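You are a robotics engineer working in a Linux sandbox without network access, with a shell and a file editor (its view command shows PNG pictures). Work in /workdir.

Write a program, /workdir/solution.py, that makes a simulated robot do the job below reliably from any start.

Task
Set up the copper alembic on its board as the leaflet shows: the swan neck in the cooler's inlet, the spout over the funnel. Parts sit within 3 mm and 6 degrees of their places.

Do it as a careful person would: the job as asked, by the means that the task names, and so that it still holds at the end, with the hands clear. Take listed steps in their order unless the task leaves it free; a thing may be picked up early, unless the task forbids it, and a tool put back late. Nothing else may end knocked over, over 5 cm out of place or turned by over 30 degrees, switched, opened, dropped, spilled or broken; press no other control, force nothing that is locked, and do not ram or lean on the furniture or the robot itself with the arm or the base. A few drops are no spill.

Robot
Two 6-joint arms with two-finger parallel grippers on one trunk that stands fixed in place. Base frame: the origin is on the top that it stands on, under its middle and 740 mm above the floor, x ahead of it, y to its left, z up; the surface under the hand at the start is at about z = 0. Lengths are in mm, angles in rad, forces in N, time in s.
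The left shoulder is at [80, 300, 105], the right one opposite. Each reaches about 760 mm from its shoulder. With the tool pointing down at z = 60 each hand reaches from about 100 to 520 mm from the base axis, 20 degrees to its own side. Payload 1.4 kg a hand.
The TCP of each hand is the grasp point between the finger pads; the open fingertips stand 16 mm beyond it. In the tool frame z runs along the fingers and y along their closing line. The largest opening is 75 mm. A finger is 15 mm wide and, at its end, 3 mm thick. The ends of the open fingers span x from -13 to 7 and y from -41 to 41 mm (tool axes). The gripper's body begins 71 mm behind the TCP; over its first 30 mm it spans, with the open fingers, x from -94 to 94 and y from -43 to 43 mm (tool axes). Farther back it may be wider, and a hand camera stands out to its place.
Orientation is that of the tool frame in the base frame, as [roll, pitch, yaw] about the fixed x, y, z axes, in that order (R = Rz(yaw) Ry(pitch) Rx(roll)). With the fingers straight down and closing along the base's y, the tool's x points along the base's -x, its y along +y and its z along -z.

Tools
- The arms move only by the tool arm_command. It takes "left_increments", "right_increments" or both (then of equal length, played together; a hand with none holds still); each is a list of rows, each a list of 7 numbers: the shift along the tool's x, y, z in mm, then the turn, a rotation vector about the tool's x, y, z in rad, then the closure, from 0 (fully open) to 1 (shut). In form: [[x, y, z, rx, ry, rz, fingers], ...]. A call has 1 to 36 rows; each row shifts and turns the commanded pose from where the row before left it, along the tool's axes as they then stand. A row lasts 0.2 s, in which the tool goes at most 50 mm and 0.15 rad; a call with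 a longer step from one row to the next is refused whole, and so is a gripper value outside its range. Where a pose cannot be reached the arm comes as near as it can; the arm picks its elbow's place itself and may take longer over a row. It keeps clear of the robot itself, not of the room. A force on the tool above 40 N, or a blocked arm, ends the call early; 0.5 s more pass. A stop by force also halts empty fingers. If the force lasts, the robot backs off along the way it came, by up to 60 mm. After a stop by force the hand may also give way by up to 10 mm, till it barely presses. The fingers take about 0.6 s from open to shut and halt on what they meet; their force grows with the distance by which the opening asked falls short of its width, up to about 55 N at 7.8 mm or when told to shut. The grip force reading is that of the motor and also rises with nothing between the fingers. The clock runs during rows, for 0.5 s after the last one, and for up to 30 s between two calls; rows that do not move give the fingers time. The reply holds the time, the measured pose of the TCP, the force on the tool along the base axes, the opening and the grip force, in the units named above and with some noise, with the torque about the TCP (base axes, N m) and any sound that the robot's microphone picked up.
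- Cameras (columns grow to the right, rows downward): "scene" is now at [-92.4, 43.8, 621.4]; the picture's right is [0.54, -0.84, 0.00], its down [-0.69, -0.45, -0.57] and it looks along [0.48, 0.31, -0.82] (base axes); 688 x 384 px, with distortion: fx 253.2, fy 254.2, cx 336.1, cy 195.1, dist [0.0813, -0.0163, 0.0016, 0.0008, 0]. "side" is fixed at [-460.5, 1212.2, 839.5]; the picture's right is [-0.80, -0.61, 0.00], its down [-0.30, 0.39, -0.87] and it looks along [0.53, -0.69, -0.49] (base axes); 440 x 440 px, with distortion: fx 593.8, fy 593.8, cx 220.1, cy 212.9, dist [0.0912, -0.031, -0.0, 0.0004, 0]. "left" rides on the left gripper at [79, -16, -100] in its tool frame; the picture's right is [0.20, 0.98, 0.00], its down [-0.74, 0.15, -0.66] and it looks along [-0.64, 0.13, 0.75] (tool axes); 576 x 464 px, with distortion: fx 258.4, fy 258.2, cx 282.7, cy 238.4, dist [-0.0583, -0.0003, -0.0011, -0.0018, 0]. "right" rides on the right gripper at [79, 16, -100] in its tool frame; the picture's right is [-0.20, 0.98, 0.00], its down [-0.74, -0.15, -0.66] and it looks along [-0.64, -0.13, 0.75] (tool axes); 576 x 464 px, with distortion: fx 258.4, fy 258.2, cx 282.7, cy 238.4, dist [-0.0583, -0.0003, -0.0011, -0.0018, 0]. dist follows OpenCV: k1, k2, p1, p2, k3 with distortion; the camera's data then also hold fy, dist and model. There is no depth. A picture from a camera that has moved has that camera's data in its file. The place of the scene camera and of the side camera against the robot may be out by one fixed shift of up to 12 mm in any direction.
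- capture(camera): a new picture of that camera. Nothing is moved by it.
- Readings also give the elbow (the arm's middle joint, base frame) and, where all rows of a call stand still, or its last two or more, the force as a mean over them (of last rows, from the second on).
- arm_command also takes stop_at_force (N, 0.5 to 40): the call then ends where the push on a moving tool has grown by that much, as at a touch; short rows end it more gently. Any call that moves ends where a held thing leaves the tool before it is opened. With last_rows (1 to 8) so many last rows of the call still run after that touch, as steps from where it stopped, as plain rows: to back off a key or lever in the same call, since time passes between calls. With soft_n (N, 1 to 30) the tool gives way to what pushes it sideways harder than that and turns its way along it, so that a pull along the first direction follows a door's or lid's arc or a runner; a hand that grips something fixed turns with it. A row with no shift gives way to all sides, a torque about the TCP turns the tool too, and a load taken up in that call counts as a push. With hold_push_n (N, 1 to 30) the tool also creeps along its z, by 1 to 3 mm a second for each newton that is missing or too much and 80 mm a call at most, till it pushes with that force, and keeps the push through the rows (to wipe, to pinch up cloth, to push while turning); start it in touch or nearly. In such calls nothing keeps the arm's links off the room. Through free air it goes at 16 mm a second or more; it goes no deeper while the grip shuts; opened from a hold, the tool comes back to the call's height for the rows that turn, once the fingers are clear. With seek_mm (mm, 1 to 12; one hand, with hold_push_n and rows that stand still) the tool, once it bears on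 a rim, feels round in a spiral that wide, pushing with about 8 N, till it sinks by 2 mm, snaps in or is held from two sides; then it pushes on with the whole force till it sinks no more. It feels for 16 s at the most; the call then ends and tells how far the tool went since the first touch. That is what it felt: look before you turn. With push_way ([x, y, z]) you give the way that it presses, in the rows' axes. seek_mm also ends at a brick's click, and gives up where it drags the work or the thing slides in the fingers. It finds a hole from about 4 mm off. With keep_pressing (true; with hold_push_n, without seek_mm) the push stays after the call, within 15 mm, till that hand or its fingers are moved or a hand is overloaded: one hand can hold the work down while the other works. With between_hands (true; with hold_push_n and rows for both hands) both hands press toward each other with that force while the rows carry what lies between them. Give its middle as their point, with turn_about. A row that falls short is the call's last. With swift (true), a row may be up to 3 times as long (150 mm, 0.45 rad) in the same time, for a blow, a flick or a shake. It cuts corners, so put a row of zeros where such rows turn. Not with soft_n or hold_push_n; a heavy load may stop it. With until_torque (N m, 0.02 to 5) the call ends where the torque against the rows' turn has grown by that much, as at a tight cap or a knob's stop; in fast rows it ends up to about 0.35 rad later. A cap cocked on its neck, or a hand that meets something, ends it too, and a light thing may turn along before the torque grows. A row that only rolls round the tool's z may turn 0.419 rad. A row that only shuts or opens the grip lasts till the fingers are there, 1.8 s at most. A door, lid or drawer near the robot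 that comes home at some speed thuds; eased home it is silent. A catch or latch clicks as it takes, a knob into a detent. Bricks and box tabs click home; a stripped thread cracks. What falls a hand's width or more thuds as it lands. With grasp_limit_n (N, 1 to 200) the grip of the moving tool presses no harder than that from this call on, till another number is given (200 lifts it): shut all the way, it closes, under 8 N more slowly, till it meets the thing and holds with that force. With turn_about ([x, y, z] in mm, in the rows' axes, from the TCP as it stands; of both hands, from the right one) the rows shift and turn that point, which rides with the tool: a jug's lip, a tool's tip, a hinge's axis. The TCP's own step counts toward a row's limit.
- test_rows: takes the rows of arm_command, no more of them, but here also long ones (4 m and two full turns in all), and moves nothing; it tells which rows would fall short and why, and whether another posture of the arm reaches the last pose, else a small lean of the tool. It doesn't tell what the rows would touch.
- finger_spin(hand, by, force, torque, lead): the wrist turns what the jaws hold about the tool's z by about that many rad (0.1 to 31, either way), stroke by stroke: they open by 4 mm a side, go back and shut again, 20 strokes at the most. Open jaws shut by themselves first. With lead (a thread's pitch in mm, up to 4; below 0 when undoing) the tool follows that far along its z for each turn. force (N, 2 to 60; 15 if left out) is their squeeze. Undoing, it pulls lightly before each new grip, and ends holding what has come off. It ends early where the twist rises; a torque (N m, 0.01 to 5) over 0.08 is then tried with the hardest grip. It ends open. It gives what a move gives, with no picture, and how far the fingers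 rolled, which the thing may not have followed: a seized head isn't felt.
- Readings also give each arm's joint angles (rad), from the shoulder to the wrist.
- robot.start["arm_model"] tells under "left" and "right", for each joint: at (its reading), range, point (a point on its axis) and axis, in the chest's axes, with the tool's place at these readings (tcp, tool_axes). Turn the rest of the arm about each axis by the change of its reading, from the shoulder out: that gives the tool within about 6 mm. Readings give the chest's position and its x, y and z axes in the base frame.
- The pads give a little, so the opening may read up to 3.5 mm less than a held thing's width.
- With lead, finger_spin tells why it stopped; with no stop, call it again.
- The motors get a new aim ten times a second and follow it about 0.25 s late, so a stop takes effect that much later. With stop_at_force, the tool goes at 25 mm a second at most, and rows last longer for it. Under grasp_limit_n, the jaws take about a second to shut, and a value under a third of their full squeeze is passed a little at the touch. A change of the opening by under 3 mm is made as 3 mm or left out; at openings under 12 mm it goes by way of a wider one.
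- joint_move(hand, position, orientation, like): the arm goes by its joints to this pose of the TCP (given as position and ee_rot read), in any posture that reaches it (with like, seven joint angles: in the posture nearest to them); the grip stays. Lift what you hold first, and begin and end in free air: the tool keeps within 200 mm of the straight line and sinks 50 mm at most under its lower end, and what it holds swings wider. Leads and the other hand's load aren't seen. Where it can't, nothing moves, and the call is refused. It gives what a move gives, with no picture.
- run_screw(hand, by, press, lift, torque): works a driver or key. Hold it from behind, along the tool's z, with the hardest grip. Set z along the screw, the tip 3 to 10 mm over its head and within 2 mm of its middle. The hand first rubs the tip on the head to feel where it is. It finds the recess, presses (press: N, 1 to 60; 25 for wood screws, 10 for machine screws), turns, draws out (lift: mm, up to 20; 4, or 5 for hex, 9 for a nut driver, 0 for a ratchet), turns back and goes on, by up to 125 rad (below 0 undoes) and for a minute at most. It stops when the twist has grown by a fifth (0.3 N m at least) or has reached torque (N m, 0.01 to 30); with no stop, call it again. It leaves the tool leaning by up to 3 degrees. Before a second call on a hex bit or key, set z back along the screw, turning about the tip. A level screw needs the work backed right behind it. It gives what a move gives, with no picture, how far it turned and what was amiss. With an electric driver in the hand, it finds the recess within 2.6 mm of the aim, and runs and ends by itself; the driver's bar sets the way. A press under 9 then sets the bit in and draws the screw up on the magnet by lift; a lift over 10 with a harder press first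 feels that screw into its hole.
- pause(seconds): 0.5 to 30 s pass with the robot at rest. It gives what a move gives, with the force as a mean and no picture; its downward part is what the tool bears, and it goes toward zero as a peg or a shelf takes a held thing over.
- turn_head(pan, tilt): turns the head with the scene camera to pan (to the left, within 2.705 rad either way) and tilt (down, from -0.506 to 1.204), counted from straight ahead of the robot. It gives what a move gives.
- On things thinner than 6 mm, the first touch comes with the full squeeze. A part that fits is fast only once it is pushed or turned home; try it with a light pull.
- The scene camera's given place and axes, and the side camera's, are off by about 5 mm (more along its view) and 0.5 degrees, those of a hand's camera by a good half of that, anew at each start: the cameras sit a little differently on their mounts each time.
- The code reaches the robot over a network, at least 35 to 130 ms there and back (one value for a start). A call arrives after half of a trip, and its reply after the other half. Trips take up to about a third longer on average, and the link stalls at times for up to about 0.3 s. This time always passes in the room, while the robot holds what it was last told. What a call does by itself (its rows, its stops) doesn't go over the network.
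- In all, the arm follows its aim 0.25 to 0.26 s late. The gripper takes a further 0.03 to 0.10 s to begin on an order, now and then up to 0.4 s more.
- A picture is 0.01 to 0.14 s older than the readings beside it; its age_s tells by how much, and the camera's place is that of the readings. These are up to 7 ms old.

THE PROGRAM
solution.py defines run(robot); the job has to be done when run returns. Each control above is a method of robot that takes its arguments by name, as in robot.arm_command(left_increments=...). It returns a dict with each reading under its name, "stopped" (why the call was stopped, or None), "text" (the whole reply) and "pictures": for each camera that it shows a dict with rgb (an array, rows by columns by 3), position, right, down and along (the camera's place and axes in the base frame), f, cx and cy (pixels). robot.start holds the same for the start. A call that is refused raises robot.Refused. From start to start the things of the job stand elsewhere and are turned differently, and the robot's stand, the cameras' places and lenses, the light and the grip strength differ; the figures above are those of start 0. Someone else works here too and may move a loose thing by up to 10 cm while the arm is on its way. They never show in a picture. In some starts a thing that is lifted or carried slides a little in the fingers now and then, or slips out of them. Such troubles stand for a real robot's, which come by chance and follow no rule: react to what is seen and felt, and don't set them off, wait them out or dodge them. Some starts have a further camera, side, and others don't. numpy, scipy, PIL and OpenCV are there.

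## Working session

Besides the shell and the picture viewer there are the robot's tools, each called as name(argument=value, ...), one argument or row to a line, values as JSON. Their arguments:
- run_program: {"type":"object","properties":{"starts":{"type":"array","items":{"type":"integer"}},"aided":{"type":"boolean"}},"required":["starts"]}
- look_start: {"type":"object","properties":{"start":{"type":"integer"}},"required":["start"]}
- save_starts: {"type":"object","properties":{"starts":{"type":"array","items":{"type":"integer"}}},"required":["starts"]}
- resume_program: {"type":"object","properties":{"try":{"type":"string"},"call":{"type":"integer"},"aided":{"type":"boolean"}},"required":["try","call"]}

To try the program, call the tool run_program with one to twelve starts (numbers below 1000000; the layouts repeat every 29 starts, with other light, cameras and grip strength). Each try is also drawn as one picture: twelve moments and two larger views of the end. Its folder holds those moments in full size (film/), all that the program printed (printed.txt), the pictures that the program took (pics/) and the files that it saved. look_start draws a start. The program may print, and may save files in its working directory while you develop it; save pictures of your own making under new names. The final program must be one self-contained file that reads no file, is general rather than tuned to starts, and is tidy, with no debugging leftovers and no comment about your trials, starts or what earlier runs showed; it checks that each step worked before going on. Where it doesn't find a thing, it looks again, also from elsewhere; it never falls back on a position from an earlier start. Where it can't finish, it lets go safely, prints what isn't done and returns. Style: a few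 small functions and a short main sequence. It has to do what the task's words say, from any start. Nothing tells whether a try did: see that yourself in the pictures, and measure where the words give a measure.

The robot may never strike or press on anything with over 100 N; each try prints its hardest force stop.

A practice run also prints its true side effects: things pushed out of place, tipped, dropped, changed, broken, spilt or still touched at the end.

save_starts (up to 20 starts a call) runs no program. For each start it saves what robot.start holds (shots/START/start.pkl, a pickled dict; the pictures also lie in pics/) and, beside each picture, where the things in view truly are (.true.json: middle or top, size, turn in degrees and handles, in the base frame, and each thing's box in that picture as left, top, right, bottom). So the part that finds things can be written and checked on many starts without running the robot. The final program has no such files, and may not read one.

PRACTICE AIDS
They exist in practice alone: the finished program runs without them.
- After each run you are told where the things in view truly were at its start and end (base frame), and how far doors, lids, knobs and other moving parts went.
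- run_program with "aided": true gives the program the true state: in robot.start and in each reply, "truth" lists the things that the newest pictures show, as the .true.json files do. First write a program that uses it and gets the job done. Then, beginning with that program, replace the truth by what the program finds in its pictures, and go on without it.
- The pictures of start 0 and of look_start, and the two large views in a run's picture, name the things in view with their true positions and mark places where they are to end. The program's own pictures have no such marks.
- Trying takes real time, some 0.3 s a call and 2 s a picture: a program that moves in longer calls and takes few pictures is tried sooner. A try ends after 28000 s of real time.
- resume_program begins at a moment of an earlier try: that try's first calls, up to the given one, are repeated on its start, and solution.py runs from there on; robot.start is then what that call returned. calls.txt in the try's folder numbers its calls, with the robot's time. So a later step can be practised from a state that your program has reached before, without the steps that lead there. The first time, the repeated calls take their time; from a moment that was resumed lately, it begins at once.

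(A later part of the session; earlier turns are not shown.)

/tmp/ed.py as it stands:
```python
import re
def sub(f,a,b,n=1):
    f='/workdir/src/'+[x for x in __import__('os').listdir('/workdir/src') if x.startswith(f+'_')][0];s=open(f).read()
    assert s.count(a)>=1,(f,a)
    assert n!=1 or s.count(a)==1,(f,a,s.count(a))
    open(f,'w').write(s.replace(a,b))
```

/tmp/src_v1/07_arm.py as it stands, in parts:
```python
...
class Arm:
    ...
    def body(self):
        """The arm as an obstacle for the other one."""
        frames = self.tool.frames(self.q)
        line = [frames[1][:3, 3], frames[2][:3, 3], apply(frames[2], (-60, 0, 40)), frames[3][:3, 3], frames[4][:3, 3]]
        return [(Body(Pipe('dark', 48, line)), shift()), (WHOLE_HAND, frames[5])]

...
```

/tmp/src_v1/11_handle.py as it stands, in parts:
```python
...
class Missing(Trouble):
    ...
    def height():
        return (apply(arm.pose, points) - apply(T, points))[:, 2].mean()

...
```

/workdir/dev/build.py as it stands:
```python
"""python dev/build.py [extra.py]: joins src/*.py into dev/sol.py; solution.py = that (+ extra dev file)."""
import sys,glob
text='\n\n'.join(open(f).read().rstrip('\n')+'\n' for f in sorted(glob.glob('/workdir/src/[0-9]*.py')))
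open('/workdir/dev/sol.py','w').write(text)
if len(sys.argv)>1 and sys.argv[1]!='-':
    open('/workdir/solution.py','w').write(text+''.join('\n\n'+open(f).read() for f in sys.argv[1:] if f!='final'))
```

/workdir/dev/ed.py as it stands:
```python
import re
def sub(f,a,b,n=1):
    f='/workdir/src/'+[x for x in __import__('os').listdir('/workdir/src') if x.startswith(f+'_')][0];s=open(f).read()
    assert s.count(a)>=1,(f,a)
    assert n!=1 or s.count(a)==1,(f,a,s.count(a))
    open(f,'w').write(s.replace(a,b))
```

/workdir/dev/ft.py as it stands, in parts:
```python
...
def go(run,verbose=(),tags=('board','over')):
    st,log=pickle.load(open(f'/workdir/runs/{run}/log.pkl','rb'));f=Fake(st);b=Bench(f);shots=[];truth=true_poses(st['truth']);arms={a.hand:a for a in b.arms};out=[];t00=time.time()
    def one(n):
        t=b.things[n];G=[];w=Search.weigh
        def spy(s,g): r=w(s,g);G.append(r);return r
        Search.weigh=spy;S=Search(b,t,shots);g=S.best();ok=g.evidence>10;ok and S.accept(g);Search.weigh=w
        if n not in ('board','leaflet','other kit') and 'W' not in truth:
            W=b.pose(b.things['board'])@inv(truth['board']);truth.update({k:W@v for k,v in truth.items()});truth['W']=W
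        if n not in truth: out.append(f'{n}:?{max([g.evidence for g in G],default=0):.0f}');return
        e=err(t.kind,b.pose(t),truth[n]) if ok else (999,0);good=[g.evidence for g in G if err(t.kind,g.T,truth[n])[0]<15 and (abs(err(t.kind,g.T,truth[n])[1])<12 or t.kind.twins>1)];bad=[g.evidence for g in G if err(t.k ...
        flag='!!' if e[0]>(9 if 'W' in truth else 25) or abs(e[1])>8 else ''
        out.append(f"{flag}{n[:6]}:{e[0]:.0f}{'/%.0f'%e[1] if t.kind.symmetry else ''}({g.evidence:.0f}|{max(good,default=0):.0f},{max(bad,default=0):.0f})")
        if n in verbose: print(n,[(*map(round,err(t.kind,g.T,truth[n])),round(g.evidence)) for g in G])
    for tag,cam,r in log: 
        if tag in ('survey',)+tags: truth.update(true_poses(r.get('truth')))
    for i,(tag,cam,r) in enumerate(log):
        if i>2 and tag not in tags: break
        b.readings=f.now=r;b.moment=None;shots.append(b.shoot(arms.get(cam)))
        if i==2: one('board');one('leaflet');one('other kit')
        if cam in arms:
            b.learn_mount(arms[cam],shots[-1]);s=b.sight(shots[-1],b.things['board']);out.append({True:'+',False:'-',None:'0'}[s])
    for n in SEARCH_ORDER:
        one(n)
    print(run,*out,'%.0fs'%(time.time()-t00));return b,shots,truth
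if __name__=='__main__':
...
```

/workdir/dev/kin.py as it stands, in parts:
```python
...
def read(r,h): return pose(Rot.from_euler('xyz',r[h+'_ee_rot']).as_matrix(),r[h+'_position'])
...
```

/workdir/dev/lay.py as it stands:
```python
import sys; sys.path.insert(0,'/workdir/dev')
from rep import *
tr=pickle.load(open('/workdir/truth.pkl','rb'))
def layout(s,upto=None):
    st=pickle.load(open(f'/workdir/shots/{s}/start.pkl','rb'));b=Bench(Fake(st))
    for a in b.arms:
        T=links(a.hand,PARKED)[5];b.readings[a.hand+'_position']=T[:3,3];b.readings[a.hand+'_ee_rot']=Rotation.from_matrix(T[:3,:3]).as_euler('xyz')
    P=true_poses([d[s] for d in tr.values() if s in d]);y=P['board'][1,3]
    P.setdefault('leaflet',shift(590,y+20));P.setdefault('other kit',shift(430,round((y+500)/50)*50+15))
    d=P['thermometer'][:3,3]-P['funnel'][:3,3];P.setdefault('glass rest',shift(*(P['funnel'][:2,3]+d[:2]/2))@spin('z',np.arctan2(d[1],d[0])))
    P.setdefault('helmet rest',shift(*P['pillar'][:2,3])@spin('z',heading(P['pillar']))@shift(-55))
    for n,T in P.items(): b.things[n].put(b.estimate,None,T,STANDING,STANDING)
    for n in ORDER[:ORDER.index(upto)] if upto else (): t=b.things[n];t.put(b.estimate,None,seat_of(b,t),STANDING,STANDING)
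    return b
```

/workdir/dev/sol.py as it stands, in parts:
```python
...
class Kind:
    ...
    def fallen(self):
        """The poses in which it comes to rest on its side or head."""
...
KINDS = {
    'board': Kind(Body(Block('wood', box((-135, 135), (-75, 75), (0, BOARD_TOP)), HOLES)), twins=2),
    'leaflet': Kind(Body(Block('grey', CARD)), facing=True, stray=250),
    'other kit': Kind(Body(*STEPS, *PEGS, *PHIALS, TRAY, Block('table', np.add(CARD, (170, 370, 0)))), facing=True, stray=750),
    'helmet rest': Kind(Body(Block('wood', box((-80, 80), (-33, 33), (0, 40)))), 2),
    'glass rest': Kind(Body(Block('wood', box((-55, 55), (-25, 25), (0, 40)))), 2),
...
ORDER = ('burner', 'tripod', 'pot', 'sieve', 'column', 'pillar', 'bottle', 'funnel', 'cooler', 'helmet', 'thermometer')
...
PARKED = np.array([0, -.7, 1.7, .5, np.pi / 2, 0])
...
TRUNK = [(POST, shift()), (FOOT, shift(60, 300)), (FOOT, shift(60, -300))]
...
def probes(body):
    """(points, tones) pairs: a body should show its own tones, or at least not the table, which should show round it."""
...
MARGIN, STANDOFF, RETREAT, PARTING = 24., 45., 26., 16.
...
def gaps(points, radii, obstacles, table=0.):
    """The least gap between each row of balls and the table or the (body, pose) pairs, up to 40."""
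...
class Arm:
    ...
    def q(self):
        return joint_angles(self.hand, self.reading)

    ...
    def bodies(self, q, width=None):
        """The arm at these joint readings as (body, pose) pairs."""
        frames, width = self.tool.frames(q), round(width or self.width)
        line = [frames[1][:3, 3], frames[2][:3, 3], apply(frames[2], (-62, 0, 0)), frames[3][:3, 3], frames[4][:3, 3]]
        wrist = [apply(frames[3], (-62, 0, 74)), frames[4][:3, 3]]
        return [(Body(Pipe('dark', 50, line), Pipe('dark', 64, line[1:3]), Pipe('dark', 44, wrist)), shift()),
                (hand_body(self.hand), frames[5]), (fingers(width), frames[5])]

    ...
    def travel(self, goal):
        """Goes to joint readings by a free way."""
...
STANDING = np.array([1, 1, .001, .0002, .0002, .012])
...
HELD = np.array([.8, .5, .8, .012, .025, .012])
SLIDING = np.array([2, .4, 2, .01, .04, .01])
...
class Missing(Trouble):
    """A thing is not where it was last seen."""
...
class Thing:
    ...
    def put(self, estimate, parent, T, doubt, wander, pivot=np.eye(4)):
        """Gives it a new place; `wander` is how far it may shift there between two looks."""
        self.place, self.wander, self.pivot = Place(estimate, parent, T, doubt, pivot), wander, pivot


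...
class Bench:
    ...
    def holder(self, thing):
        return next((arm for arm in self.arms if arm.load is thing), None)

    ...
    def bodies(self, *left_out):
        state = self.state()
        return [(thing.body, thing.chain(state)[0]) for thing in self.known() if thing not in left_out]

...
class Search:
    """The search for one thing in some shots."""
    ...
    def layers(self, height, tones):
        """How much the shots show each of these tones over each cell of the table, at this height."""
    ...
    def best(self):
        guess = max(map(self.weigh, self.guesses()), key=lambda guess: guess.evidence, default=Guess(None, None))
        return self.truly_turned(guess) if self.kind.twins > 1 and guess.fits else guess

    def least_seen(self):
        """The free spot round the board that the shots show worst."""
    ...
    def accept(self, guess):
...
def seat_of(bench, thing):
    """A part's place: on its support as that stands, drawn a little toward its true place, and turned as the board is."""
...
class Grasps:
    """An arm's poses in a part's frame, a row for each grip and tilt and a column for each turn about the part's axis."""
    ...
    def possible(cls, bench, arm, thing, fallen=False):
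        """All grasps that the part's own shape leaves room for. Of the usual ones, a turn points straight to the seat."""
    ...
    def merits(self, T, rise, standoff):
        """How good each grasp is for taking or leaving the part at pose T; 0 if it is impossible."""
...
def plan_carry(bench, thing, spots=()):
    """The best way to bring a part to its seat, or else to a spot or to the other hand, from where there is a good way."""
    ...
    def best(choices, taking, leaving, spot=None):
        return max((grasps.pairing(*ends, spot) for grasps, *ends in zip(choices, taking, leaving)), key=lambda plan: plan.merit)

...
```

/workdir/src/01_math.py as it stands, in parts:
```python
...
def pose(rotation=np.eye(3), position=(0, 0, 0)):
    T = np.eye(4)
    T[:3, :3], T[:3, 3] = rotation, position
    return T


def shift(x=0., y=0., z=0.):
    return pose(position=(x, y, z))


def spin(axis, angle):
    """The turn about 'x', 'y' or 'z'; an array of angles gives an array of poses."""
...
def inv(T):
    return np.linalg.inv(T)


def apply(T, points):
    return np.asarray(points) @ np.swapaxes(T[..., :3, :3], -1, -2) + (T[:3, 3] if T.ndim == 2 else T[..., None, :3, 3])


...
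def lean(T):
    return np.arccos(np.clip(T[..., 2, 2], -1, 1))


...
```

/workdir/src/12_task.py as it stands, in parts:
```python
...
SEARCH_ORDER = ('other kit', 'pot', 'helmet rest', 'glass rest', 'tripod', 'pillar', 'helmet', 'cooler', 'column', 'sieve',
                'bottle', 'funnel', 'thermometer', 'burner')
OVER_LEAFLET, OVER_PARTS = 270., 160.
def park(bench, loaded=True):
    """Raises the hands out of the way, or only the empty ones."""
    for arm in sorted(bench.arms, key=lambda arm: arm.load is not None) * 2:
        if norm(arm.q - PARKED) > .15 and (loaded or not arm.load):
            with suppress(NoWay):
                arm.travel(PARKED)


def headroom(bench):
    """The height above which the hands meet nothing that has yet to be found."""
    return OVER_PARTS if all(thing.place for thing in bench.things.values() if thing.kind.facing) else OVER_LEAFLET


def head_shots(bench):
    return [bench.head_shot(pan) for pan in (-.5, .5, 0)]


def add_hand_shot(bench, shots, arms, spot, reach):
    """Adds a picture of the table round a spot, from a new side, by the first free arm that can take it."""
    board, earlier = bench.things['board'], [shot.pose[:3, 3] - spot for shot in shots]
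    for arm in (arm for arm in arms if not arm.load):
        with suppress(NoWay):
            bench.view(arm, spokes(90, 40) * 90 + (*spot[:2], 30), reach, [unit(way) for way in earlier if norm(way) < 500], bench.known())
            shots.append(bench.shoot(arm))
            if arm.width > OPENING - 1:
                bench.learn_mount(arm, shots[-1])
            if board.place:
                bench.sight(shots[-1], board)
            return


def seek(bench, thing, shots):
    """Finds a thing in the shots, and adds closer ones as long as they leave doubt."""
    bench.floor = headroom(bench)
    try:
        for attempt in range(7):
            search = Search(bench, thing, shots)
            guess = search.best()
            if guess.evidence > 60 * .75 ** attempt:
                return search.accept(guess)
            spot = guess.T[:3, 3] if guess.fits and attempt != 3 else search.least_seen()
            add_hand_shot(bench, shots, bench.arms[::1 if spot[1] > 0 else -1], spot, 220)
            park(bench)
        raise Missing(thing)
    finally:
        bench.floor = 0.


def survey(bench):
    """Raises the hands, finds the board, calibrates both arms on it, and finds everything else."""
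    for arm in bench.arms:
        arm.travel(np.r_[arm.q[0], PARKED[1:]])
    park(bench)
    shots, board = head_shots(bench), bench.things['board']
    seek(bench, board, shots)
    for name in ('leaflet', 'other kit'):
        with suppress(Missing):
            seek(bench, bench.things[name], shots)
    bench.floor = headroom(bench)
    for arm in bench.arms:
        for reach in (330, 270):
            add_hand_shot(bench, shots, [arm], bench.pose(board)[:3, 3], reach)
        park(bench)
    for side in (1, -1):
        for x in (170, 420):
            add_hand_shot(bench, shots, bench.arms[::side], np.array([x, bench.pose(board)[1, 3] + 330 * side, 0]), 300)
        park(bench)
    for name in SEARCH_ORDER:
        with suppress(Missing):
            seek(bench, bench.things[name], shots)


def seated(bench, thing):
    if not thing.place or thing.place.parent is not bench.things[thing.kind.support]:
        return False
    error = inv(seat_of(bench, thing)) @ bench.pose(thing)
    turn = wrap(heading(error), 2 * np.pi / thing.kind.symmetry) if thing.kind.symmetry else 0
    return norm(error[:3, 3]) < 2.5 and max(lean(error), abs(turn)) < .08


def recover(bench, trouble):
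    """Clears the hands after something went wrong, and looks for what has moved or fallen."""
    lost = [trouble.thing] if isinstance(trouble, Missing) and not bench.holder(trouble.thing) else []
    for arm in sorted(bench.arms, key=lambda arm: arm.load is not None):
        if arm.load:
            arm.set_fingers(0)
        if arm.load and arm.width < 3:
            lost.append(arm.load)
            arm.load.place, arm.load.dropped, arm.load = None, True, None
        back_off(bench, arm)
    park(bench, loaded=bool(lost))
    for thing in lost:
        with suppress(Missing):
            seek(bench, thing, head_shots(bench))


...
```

```bash
cd /workdir; export OMP_NUM_THREADS=1 OPENBLAS_NUM_THREADS=1; ulimit -v 3000000; /usr/bin/time -v timeout 200 python dev/ft.py 017_start37 2>&1 | grep -v "^\s" | tail -20; echo done
```

```text
bash: line 12: /usr/bin/time: No such file or directory
done
```

```bash
cd /workdir; export OMP_NUM_THREADS=1 OPENBLAS_NUM_THREADS=1; ulimit -v 3000000; time timeout -s INT 150 python dev/ft.py 017_start37 2>&1 | tail -20; echo done
```

```text
017_start37 board:6/0(158|158,-4) leafle:7/0(137|137,88) other :5/-0(219|219,0) + + + 0 0 0 other :5/-0(318|318,115) pot:3(158|158,2) helmet:1/-0(65|65,15) glass :2/-0(44|44,4) tripod:2/-1(243|299,-24) pillar:2(96|96,56) helmet:1/-0(95|95,18) cooler:1/1(51|169,-37) column:1(209|209,-18) sieve:3(92|92,-18) bottle:1(76|76,-5) funnel:2(35|35,-42) thermo:2(50|50,-8) burner:2(58|58,3) 92s
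done
real	1m32.866s
user	1m31.766s
sys	0m1.416s
```

```bash
cd /workdir; export OMP_NUM_THREADS=1 OPENBLAS_NUM_THREADS=1
cat > /tmp/e.py <<'E'
import sys; sys.path.insert(0,'/workdir/dev')
from ed import sub
sub('09','''        self.layer = cache(lambda z: self.layers(8 * z, {tone for _, tones in probes(thing.body) for tone in tones}))
''','''        self.layers = {}
''')
sub('09','''    def layers(self, height, tones):
        """How much the shots show each of these tones over each cell of the table, at this height."""
''','''    def layer(self, height):
        """How much the shots show each of the thing's tones over each cell of the table, at this height."""
        if height in self.layers:
            return self.layers[height]
        tones = {tone for _, tones in probes(self.thing.body) for tone in tones}
''')
sub('09',"        return dict(zip(tones, (totals + 3e-8) / (count + 1e-7)))","        return self.layers.setdefault(height, dict(zip(tones, np.float32((totals + 3e-8) / (count + 1e-7)))))")
sub('09',"self.layer(z)[tone]","self.layer(8 * z)[tone]")
E
python /tmp/e.py; python dev/build.py; sed -i "s/print(run,\*out,'%.0fs'%(time.time()-t00))/print(run,*out,'%.0fs'%(time.time()-t00),__import__('resource').getrusage(0).ru_maxrss\/\/1024,'MB',flush=True)/" dev/ft.py; ulimit -v 1900000; (timeout 500 python dev/ft.py 017_start52 017_start43 017_start31 > /tmp/f1.txt 2>&1 & timeout 500 python dev/ft.py 017_start40 017_start44 017_start54 017_start57 > /tmp/f2.txt 2>&1; wait); cat /tmp/f1.txt /tmp/f2.txt
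```

```text
017_start52 board:3/-1(189|189,-0) leafle:2/-1(146|146,0) !!other :999/0(-34|0,-34) + + + + 0 0 0 0 other :7/-1(165|165,14) pot:5(123|123,26) helmet:1/0(99|99,2) glass :2/1(59|59,-20) tripod:2/1(131|234,-40) pillar:2(106|106,29) helmet:3/0(127|127,27) cooler:2/1(49|124,-29) column:3(125|125,-79) sieve:4(72|72,-76) bottle:1(98|98,-15) funnel:2(89|89,-45) thermo:2(50|50,14) burner:2(69|69,-3) 88s 472 MB
017_start43 board:5/-0(95|95,53) leafle:22/-1(157|157,75) other :12/-0(70|70,48) + + + + 0 0 0 0 other :3/-0(115|115,7) pot:2(173|173,63) helmet:3/0(117|117,3) glass :3/1(73|73,3) tripod:1/0(267|323,-9) pillar:3(128|128,42) helmet:3/0(153|153,60) cooler:3/1(57|205,2) column:3(151|151,-47) sieve:1(97|97,-35) bottle:3(85|85,4) funnel:3(107|107,-40) thermo:4(65|65,-10) burner:3(42|42,19) 99s 506 MB
017_start31 board:8/0(206|206,6) leafle:9/1(153|153,63) !!other :999/0(-4|0,-4) + + + 0 0 0 + other :9/-0(139|85,0) pot:2(130|130,30) helmet:1/1(92|92,17) glass :1/-0(59|59,-12) tripod:2/1(250|282,0) pillar:3(115|115,40) helmet:1/-0(122|122,36) cooler:1/-1(46|109,-18) column:1(144|144,-57) sieve:1(68|68,-69) bottle:2(103|103,-20) funnel:1(74|74,-55) thermo:2(63|63,15) burner:1(59|59,4) 95s 510 MB
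017_start40 board:6/-1(212|212,24) leafle:8/-1(167|167,123) other :9/-0(173|173,112) + + + + + 0 0 0 other :4/-0(191|191,120) pot:2(190|190,7) helmet:1/1(120|120,16) glass :1/1(71|71,-5) tripod:2/1(231|346,-15) pillar:1(146|146,51) helmet:3/0(87|87,29) !!cooler:999/0(0|150,-1) column:2(143|143,-6) sieve:4(97|97,-42) bottle:0(108|108,-2) funnel:1(83|83,-35) thermo:0(52|52,-5) burner:2(33|33,-4) 86s 480 MB
017_start44 board:6/-0(64|64,6) leafle:4/0(175|175,117) other :7/0(158|158,93) + + + + + 0 + 0 other :3/0(224|224,-17) pot:4(173|173,-3) helmet:3/1(82|82,-1) glass :2/1(79|79,11) tripod:2/1(283|325,-16) pillar:2(131|131,18) helmet:5/1(145|145,19) cooler:4/6(17|112,-4) column:4(175|175,-51) sieve:4(88|88,-20) bottle:3(20|20,-7) funnel:2(117|117,-27) thermo:1(54|54,-22) burner:4(12|12,0) 94s 517 MB
017_start54 board:8/0(157|157,4) leafle:9/1(137|137,65) other :7/0(254|254,132) + + + + 0 + + + other :1/-0(272|272,47) pot:2(151|151,43) helmet:1/0(86|86,11) glass :2/-0(71|71,-16) tripod:2/0(86|184,-26) pillar:3(106|106,41) helmet:2/-0(118|118,22) cooler:1/-1(17|151,-18) column:2(248|248,-90) sieve:3(92|92,-30) bottle:1(81|81,-6) funnel:3(60|60,-50) thermo:2(57|57,-13) burner:0(67|67,5) 100s 548 MB
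017_start57 board:5/-1(234|234,-27) leafle:4/-0(161|161,71) other :8/-0(28|0,28) + + + + + 0 0 other :5/-0(132|132,107) pot:4(127|127,46) helmet:3/1(91|91,10) glass :3/1(40|40,-4) tripod:3/1(289|297,-11) pillar:4(103|103,34) helmet:1/1(139|139,51) cooler:3/0(71|139,-13) column:4(141|141,-55) sieve:4(68|68,-23) bottle:3(72|72,1) funnel:2(75|75,-43) thermo:4(45|45,11) burner:1(72|72,-4) 100s 548 MB
```

```bash
cd /workdir; export OMP_NUM_THREADS=1 OPENBLAS_NUM_THREADS=1; cat > /tmp/e.py <<'E'
import sys; sys.path.insert(0,'/workdir/dev')
from ed import sub
s=open('/workdir/src/12_task.py').read();a=s.index('def seek(');b=s.index('def seated(')
open('/workdir/src/12_task.py','w').write(s[:a]+'''def seek(bench, thing, shots, extra=6):
    """Finds a thing in the shots, and adds so many closer ones at most while they leave doubt. Tells whether it was found."""
    for attempt in range(1 + extra):
        search = Search(bench, thing, shots)
        guess = search.best()
        if guess.evidence > 60 * .75 ** attempt:
            search.accept(guess)
            return True
        if attempt < extra:
            spot = guess.T[:3, 3] if guess.fits and attempt != 3 else search.least_seen()
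            add_hand_shots(bench, shots, bench.arms[::1 if spot[1] > 0 else -1], [spot], 220)
    return False


def survey(bench):
    """Raises the hands, finds the board, calibrates both arms on it, and finds everything else."""
    for arm in bench.arms:
        arm.travel(np.r_[arm.q[0], PARKED[1:]])
    park(bench)
    shots, board = head_shots(bench), bench.things['board']
    if not seek(bench, board, shots):
        raise Missing(board)
    seek(bench, bench.things['leaflet'], shots)
    seek(bench, bench.things['other kit'], shots, 0)
    for arm in bench.arms:
        add_hand_shots(bench, shots, [arm], [bench.pose(board)[:3, 3]] * 2, 290)
    for side in (1, -1):
        add_hand_shots(bench, shots, bench.arms[::side], [(x, bench.pose(board)[1, 3] + 330 * side, 0) for x in (170, 420)], 300)
    for name in SEARCH_ORDER:
        seek(bench, bench.things[name], shots)


'''+s[b:])
sub('12','''def headroom(bench):
    """The height above which the hands meet nothing that has yet to be found."""
    return OVER_PARTS if all(thing.place for thing in bench.things.values() if thing.kind.facing) else OVER_LEAFLET


''','')
sub('12','''def add_hand_shot(bench, shots, arms, spot, reach):''','''def add_hand_shot(bench, shots, arms, spot, reach):''')
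sub('12','''def seek(bench''','''def add_hand_shots(bench, shots, arms, spots, reach):
    """Adds pictures of these spots, keeping the hands above all that has yet to be found."""
    bench.floor = OVER_PARTS if all(thing.place for thing in bench.things.values() if thing.kind.facing) else OVER_LEAFLET
    try:
        for spot in spots:
            add_hand_shot(bench, shots, arms, spot, reach)
        park(bench)
    finally:
        bench.floor = 0.


def seek(bench''')
sub('12','''        with suppress(Missing):
            seek(bench, thing, head_shots(bench))''','''        seek(bench, thing, head_shots(bench))''')
E
python /tmp/e.py; python dev/build.py; cat > dev/plan2.py <<'E'
"""offline: follows the planner from stage to stage"""
import sys; sys.path.insert(0,'/workdir/dev')
from lay import *
def tilt(g): return round(np.degrees(np.arccos(-g[2,2])))
def follow(b,t):
    out=[];t0=time.time()
    def grab(p): p.arm.load=t;p.arm.grip=p.grip;t.put(b.estimate,p.arm.tool,inv(p.grasp),HELD,SLIDING);out.append('%s(z%g t%d m%.2f)'%(p.arm.hand[0],p.grip.z,tilt(p.grasp),p.merit))
    try:
        for k in range(5):
            spots=[]
            if not b.holder(t): p=plan_carry(b,t);grab(p);spots=[] if p.spot is None or p.then else [p.spot]
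            p=plan_carry(b,t,spots);p.arm.load=None
            if p.then: out.append('air%.2f'%p.merit);grab(p.then)
            elif p.spot is not None: out.append('spot%.2f'%p.merit);t.put(b.estimate,None,p.spot@spin('z',p.turn),STANDING,STANDING)
            else: out.append('SEAT%.2f'%p.merit);break
    except Trouble as e: out.append('!!FAIL')
    for a in b.arms: a.load=None
    return ' '.join(out)+' %.0fs'%(time.time()-t0)
if sys.argv[1]=='fallen':
    R=np.random.default_rng(int(sys.argv[2]))
    for n in sys.argv[3:] or ORDER:
        for st in KINDS[n].fallen:
            s=int(R.integers(29));b=layout(s,n);t=b.things[n];A,B=b.pose(t)[:2,3],seat_of(b,t)[:2,3]
            for _ in range(200):
                T=shift(*(A+(B-A)*R.uniform()+R.normal(size=2)*50))@spin('z',R.uniform(0,6.3))@st
                if gaps(apply(T,t.body.skin)[None],np.zeros(1),b.bodies(t)+TRUNK,-99)[0]>8: break
            t.put(b.estimate,None,T,STANDING,STANDING);print(n,round(np.degrees(lean(st))),'L',s,T[:2,3].round(),follow(b,t),flush=True)
else:
    for s in map(int,sys.argv[1].split(',')):
        for n in sys.argv[2:] or ORDER: b=layout(s,n);print(s,n,follow(b,b.things[n]),flush=True)
E
ulimit -v 1900000; (timeout 500 python dev/plan2.py 8,24 thermometer helmet cooler > /tmp/f1.txt 2>&1 & timeout 500 python dev/plan2.py fallen 0 > /tmp/f2.txt 2>&1; wait); cat /tmp/f1.txt /tmp/f2.txt
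```

```text
8 thermometer !!FAIL 5s
8 helmet r(z70 t49 m0.30) spot0.33 r(z33 t42 m0.42) SEAT0.48 34s
8 cooler r(z64 t28 m0.43) spot0.47 r(z64 t28 m0.77) SEAT0.84 5s
24 thermometer !!FAIL 4s
24 helmet r(z70 t52 m0.27) spot0.32 r(z33 t42 m0.43) SEAT0.56 27s
24 cooler r(z64 t28 m0.43) spot0.45 r(z64 t35 m0.72) SEAT0.84 6s
burner 90 L 24 [ 151. -164.] r(z52 t60 m0.14) spot0.25 r(z28 t21 m0.56) SEAT0.65 35s
burner 132 L 18 [280. 560.] l(z14 t110 m0.16) air0.17 r(z28 t49 m0.00) SEAT0.44 51s
tripod 72 L 0 [348. 340.] l(z76 t90 m0.24) spot0.27 l(z77 t28 m0.81) SEAT0.87 19s
tripod 180 L 15 [250. -68.] l(z35 t160 m0.18) air0.33 r(z77 t28 m0.00) SEAT0.83 28s
pot 114 L 13 [ 85. 474.] l(z82 t80 m0.30) SEAT0.55 6s
pot 180 L 28 [265. 378.] l(z0 t150 m0.21) air0.37 r(z90 t46 m0.00) SEAT0.92 15s
sieve 74 L 20 [378. 595.] l(z39.5 t80 m0.50) SEAT0.65 2s
sieve 134 L 18 [194. 466.] l(z14 t130 m0.12) air0.24 r(z39.5 t70 m0.00) SEAT0.68 13s
sieve 180 L 26 [375. 154.] l(z14 t140 m0.14) air0.30 r(z39.5 t35 m0.00) SEAT0.76 15s
column 98 L 8 [ 298. -164.] r(z50 t60 m0.35) spot0.38 r(z50 t35 m0.62) SEAT0.65 19s
column 180 L 13 [330. 474.] l(z10 t150 m0.25) air0.37 r(z50 t42 m0.00) SEAT0.93 15s
pillar 90 L 27 [317. -38.] l(z58 t60 m0.29) SEAT0.42 6s
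pillar 180 L 13 [259. -75.] l(z58 t160 m0.29) air0.31 r(z102 t49 m0.00) SEAT0.79 16s
bottle 90 L 11 [ 330. -370.] !!FAIL 14s
bottle 180 L 7 [189.  13.] r(z18 t170 m0.17) air0.23 l(z32 t7 m0.00) SEAT0.78 29s
funnel 68 L 19 [ 258. -243.] !!FAIL 5s
funnel 180 L 15 [ 278. -318.] r(z6 t170 m0.16) air0.25 l(z44 t52 m0.00) SEAT0.63 7s
cooler 90 L 22 [ 322. -228.] r(z40 t100 m0.21) air0.30 l(z64 t56 m0.00) SEAT0.85 26s
cooler 90 L 28 [ 295. -165.] r(z40 t70 m0.51) SEAT0.73 5s
cooler 180 L 25 [ 180. -556.] r(z40 t160 m0.11) air0.12 l(z64 t28 m0.00) spot0.46 r(z64 t21 m0.72) SEAT0.88 27s
helmet 101 L 10 [ 438. -401.] !!FAIL 16s
helmet 101 L 9 [333.   1.] r(z61 t50 m0.21) spot0.33 l(z70 t42 m0.76) SEAT0.91 20s
helmet 120 L 9 [ 293. -166.] r(z24 t100 m0.43) SEAT0.54 10s
helmet 120 L 17 [ 577. -161.] r(z24 t110 m0.23) SEAT0.42 17s
helmet 174 L 28 [132.  85.] l(z24 t160 m0.30) air0.34 r(z70 t63 m0.00) SEAT0.85 24s
helmet 174 L 12 [ 331. -552.] r(z24 t160 m0.30) air0.32 l(z70 t77 m0.00) SEAT0.80 42s
thermometer 94 L 1 [ 144. -290.] !!FAIL 3s
```

```bash
cd /workdir; export OMP_NUM_THREADS=1 OPENBLAS_NUM_THREADS=1; cat > /tmp/t.py <<'E'
import sys; sys.path.insert(0,'/workdir/dev')
from lay import *
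np.set_printoptions(precision=2)
def tilt(g): return round(np.degrees(np.arccos(-g[2,2])))
def rep(b,t,fallen=False):
    for a in b.arms:
        G=Grasps.possible(b,a,t,fallen);h=G.merits(b.pose(t),t.kind.depth+14,STANDOFF);s=G.merits(seat_of(b,t),t.kind.depth+7,RETREAT)
        for name,m in (('free',G.free),('here',h),('seat',s)):
            print(' ',a.hand,name,{g.z:[(tilt(G.poses[i,0]),round(float(m[i].max()),2)) if name!='free' else tilt(G.poses[i,0]) for i in range(len(m)) if G.grips[i] is g and m[i].any()][:16] for g in set(G.grips)})
b=layout(8,'thermometer');t=b.things['thermometer'];print(b.pose(t)[:3,3],seat_of(b,t)[:3,3]);rep(b,t)
b=layout(1,'thermometer');t=b.things['thermometer'];t.put(b.estimate,None,shift(250,-100)@t.kind.fallen[0],STANDING,STANDING);rep(b,t,True)
b=layout(19,'funnel');t=b.things['funnel'];t.put(b.estimate,None,shift(258,-243)@t.kind.fallen[0],STANDING,STANDING);rep(b,t,True)
E
ulimit -v 1900000; timeout 300 python /tmp/t.py | cut -c1-600
```

```text
[ 231. -590.    8.] [ 193. -317.  248.]
  left free {51: [14, 7, 0, 7, 14, 21, 28, 35, 42, 46, 49, 52, 56, 60, 63, 70], 68: [14, 7, 0, 7, 14, 21, 28, 35, 42, 46, 49, 52, 56, 60, 63, 70], 92: [14, 7, 0, 7, 14, 21, 28, 35, 42, 46, 49, 52, 56, 60, 63, 70]}
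  left here {51: [], 68: [], 92: []}
  left seat {51: [(77, 0.39), (84, 0.48), (91, 0.45), (98, 0.43)], 68: [(84, 0.6), (91, 0.57), (98, 0.53)], 92: [(84, 0.13), (91, 0.17), (98, 0.16)]}
  right free {51: [14, 7, 0, 7, 14, 21, 28, 35, 42, 46, 49, 52, 56, 60, 63, 70], 68: [14, 7, 0, 7, 14, 21, 28, 35, 42, 46, 49, 52, 56, 60, 63, 70], 92: [14, 7, 0, 7, 14, 21, 28, 35, 42, 46, 49, 52, 56, 60, 63, 70]}
  right here {51: [(14, 0.4), (7, 0.37), (0, 0.36), (7, 0.44), (14, 0.44), (21, 0.43), (28, 0.42), (35, 0.38), (42, 0.36), (46, 0.35), (49, 0.34), (52, 0.34), (56, 0.34), (60, 0.33), (63, 0.31)], 68: [(14, 0.68), (7, 0.58), (0, 0.51), (7, 0.81), (14, 0.89), (21, 0.94), (28, 0.95), (35, 0.89), (42, 0.83), (46, 0.81), (49, 0.79), (52, 0.76), (56, 0.74), (60, 0.73), (63, 0.71), (70, 0.47)], 92: [(14, 0.18), (7, 0.15), (0, 0.11), (7, 0.19), (14, 0.27), (21, 0.28), (28, 0.29), (35, 0.27), (42, 0.26), (46, 0.25), (49, 0.24), (52, 0.23), (56, 0.23), (60, 0.22), (63, 0.21), (70, 0.18)]}
  right seat {51: [], 68: [], 92: []}
  left free {51: [180, 180, 170, 170, 160, 160, 150, 150, 140, 140, 130, 130, 120, 120, 110, 110], 40: [180, 180, 170, 170, 160, 160, 150, 150, 140, 140, 130, 130, 120, 120, 110, 110], 68: [110, 110, 100, 100, 90, 90, 80, 80, 70, 70, 60, 60, 50, 50, 40, 40], 92: [130, 120, 120, 110, 110, 100, 100, 90, 90, 80, 80, 70, 70, 60, 60, 50]}
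  left here {51: [], 40: [], 68: [], 92: []}
  left seat {51: [(40, 0.36), (40, 0.32), (50, 0.59), (50, 0.61), (60, 0.55), (60, 0.56), (70, 0.51), (70, 0.51), (80, 0.48), (80, 0.47), (90, 0.39), (90, 0.38), (100, 0.3), (100, 0.32)], 40: [(50, 0.18), (40, 0.43), (40, 0.41), (50, 0.55), (50, 0.57), (60, 0.52), (60, 0.52), (70, 0.48), (70, 0.47), (80, 0.41), (80, 0.41), (90, 0.27), (90, 0.28), (100, 0.18), (100, 0.2)], 68: [(50, 0.77), (50, 0.75), (60, 0.72), (60, 0.73), (70, 0.67), (70, 0.67), (80, 0.61), (80, 0.61), (90, 0.56), (90, 0.56), (100, 0.46), (100, 0.46), (110, 0.34), (110, 0.34)], 92: [(50, 0.18), (50, 0.16), (60, 0.22), (60, 0
  right free {51: [180, 180, 170, 170, 160, 160, 150, 150, 140, 140, 130, 130, 120, 120, 110, 110], 40: [180, 180, 170, 170, 160, 160, 150, 150, 140, 140, 130, 130, 120, 120, 110, 110], 68: [110, 110, 100, 100, 90, 90, 80, 80, 70, 70, 60, 60, 50, 50, 40, 40], 92: [130, 120, 120, 110, 110, 100, 100, 90, 90, 80, 80, 70, 70, 60, 60, 50]}
  right here {51: [(90, 0.25)], 40: [(90, 0.29), (100, 0.26)], 68: [], 92: []}
  right seat {51: [(70, 0.2), (60, 0.24), (40, 0.35), (40, 0.31), (50, 0.59), (50, 0.62), (60, 0.55), (60, 0.56), (70, 0.52), (70, 0.52), (80, 0.48), (80, 0.48), (90, 0.45), (90, 0.44), (100, 0.41), (100, 0.41)], 40: [(70, 0.18), (70, 0.24), (60, 0.26), (60, 0.22), (50, 0.21), (50, 0.18), (40, 0.43), (40, 0.41), (50, 0.56), (50, 0.57), (60, 0.53), (60, 0.52), (70, 0.49), (70, 0.48), (80, 0.45), (80, 0.44)], 68: [(70, 0.25), (70, 0.28), (60, 0.2), (60, 0.27), (50, 0.79), (50, 0.79), (60, 0.73), (60, 0.74), (70, 0.67), (70, 0.67), (80, 0.62), (80, 0.62), (90, 0.57), (90, 0.57), (100, 0.52), (100
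  left free {44: [180, 180, 170, 170, 160, 160, 150, 150, 140, 140, 130, 130, 120, 120, 110, 110], 6: [180, 180, 170, 170, 160, 150, 140, 130, 120, 110, 110, 100, 100, 90, 90, 80], 39: [180, 180, 170, 170, 160, 160, 150, 150, 140, 140, 130, 130, 120, 120, 110, 110]}
  left here {44: [], 6: [], 39: []}
  left seat {44: [(60, 0.19), (60, 0.12), (50, 0.23), (50, 0.29), (40, 0.27), (40, 0.31), (30, 0.29), (30, 0.31), (20, 0.21), (20, 0.24), (10, 0.19), (10, 0.18), (20, 0.81), (20, 0.84), (30, 0.78), (30, 0.84)], 6: [], 39: [(60, 0.07), (60, 0.11), (50, 0.19), (50, 0.29), (40, 0.21), (40, 0.31), (30, 0.16), (30, 0.34), (20, 0.14), (20, 0.24), (10, 0.17), (10, 0.18), (20, 0.77), (20, 0.81), (30, 0.75), (30, 0.79)]}
  right free {44: [180, 180, 170, 170, 160, 160, 150, 150, 140, 140, 130, 130, 120, 120, 110, 110], 6: [180, 180, 170, 170, 160, 150, 140, 130, 120, 110, 110, 100, 100, 90, 90, 80], 39: [180, 180, 170, 170, 160, 160, 150, 150, 140, 140, 130, 130, 120, 120, 110, 110]}
  right here {44: [(100, 0.33)], 6: [], 39: [(110, 0.39), (120, 0.17)]}
  right seat {44: [(20, 0.18), (10, 0.16), (10, 0.2), (20, 0.82), (20, 0.86), (30, 0.8), (30, 0.85), (40, 0.7), (40, 0.74), (50, 0.53), (50, 0.61), (60, 0.18), (60, 0.32)], 6: [], 39: [(10, 0.13), (10, 0.17), (20, 0.79), (20, 0.82), (30, 0.77), (30, 0.8), (40, 0.68), (40, 0.7), (50, 0.42), (50, 0.51), (60, 0.16)]}
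```

```bash
cd /workdir; ls; wc -l src/*.py; ls dev runs
```

```text
dev
pics
runs
shots
solution.py
src
start0
truth.pkl
   94 src/01_math.py
  202 src/02_shapes.py
  120 src/03_parts.py
  116 src/04_kin.py
  177 src/05_picture.py
   51 src/05b_colour.py
  132 src/06_fit.py
  180 src/07_arm.py
  205 src/08_bench.py
  155 src/09_find.py
  149 src/10_plan.py
  131 src/11_handle.py
  142 src/12_task.py
 1854 total
dev:
__pycache__
aid.py
asm.py
at.py
ba.py
build.py
calib1.py
calib2.py
calib3.py
calib4.py
collect.py
colour.py
ed.py
est.py
ex.py
fd.py
fing.py
fitall.py
fitunder.py
ft.py
geo.py
geo2.py
ident.py
kin.py
lay.py
mkV.py
near.py
pics.py
plan2.py
plantest.py
plot.py
prop.py
rect.py
rep.py
replay.py
rv.py
sheet.py
show.py
slides.py
sol.py
surv.py
vis.py
watch.py

runs:
002_start1
004_start0
005_start0
006_start0
007_start0
008_start14
008_start17
008_start19
008_start26
009_start17
010_start0
010_start9
011_start17
011_start19
011_start26
012_start19
012_start5
013_start5
014_start0
014_start19
015_start0
015_start19
015_start5
016_start19
017_start31
017_start37
017_start40
017_start43
017_start44
017_start52
017_start54
017_start57
018_start58
018_start61
018_start63
019_start61
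019_start63
019_start65
019_start75
020_start0
```

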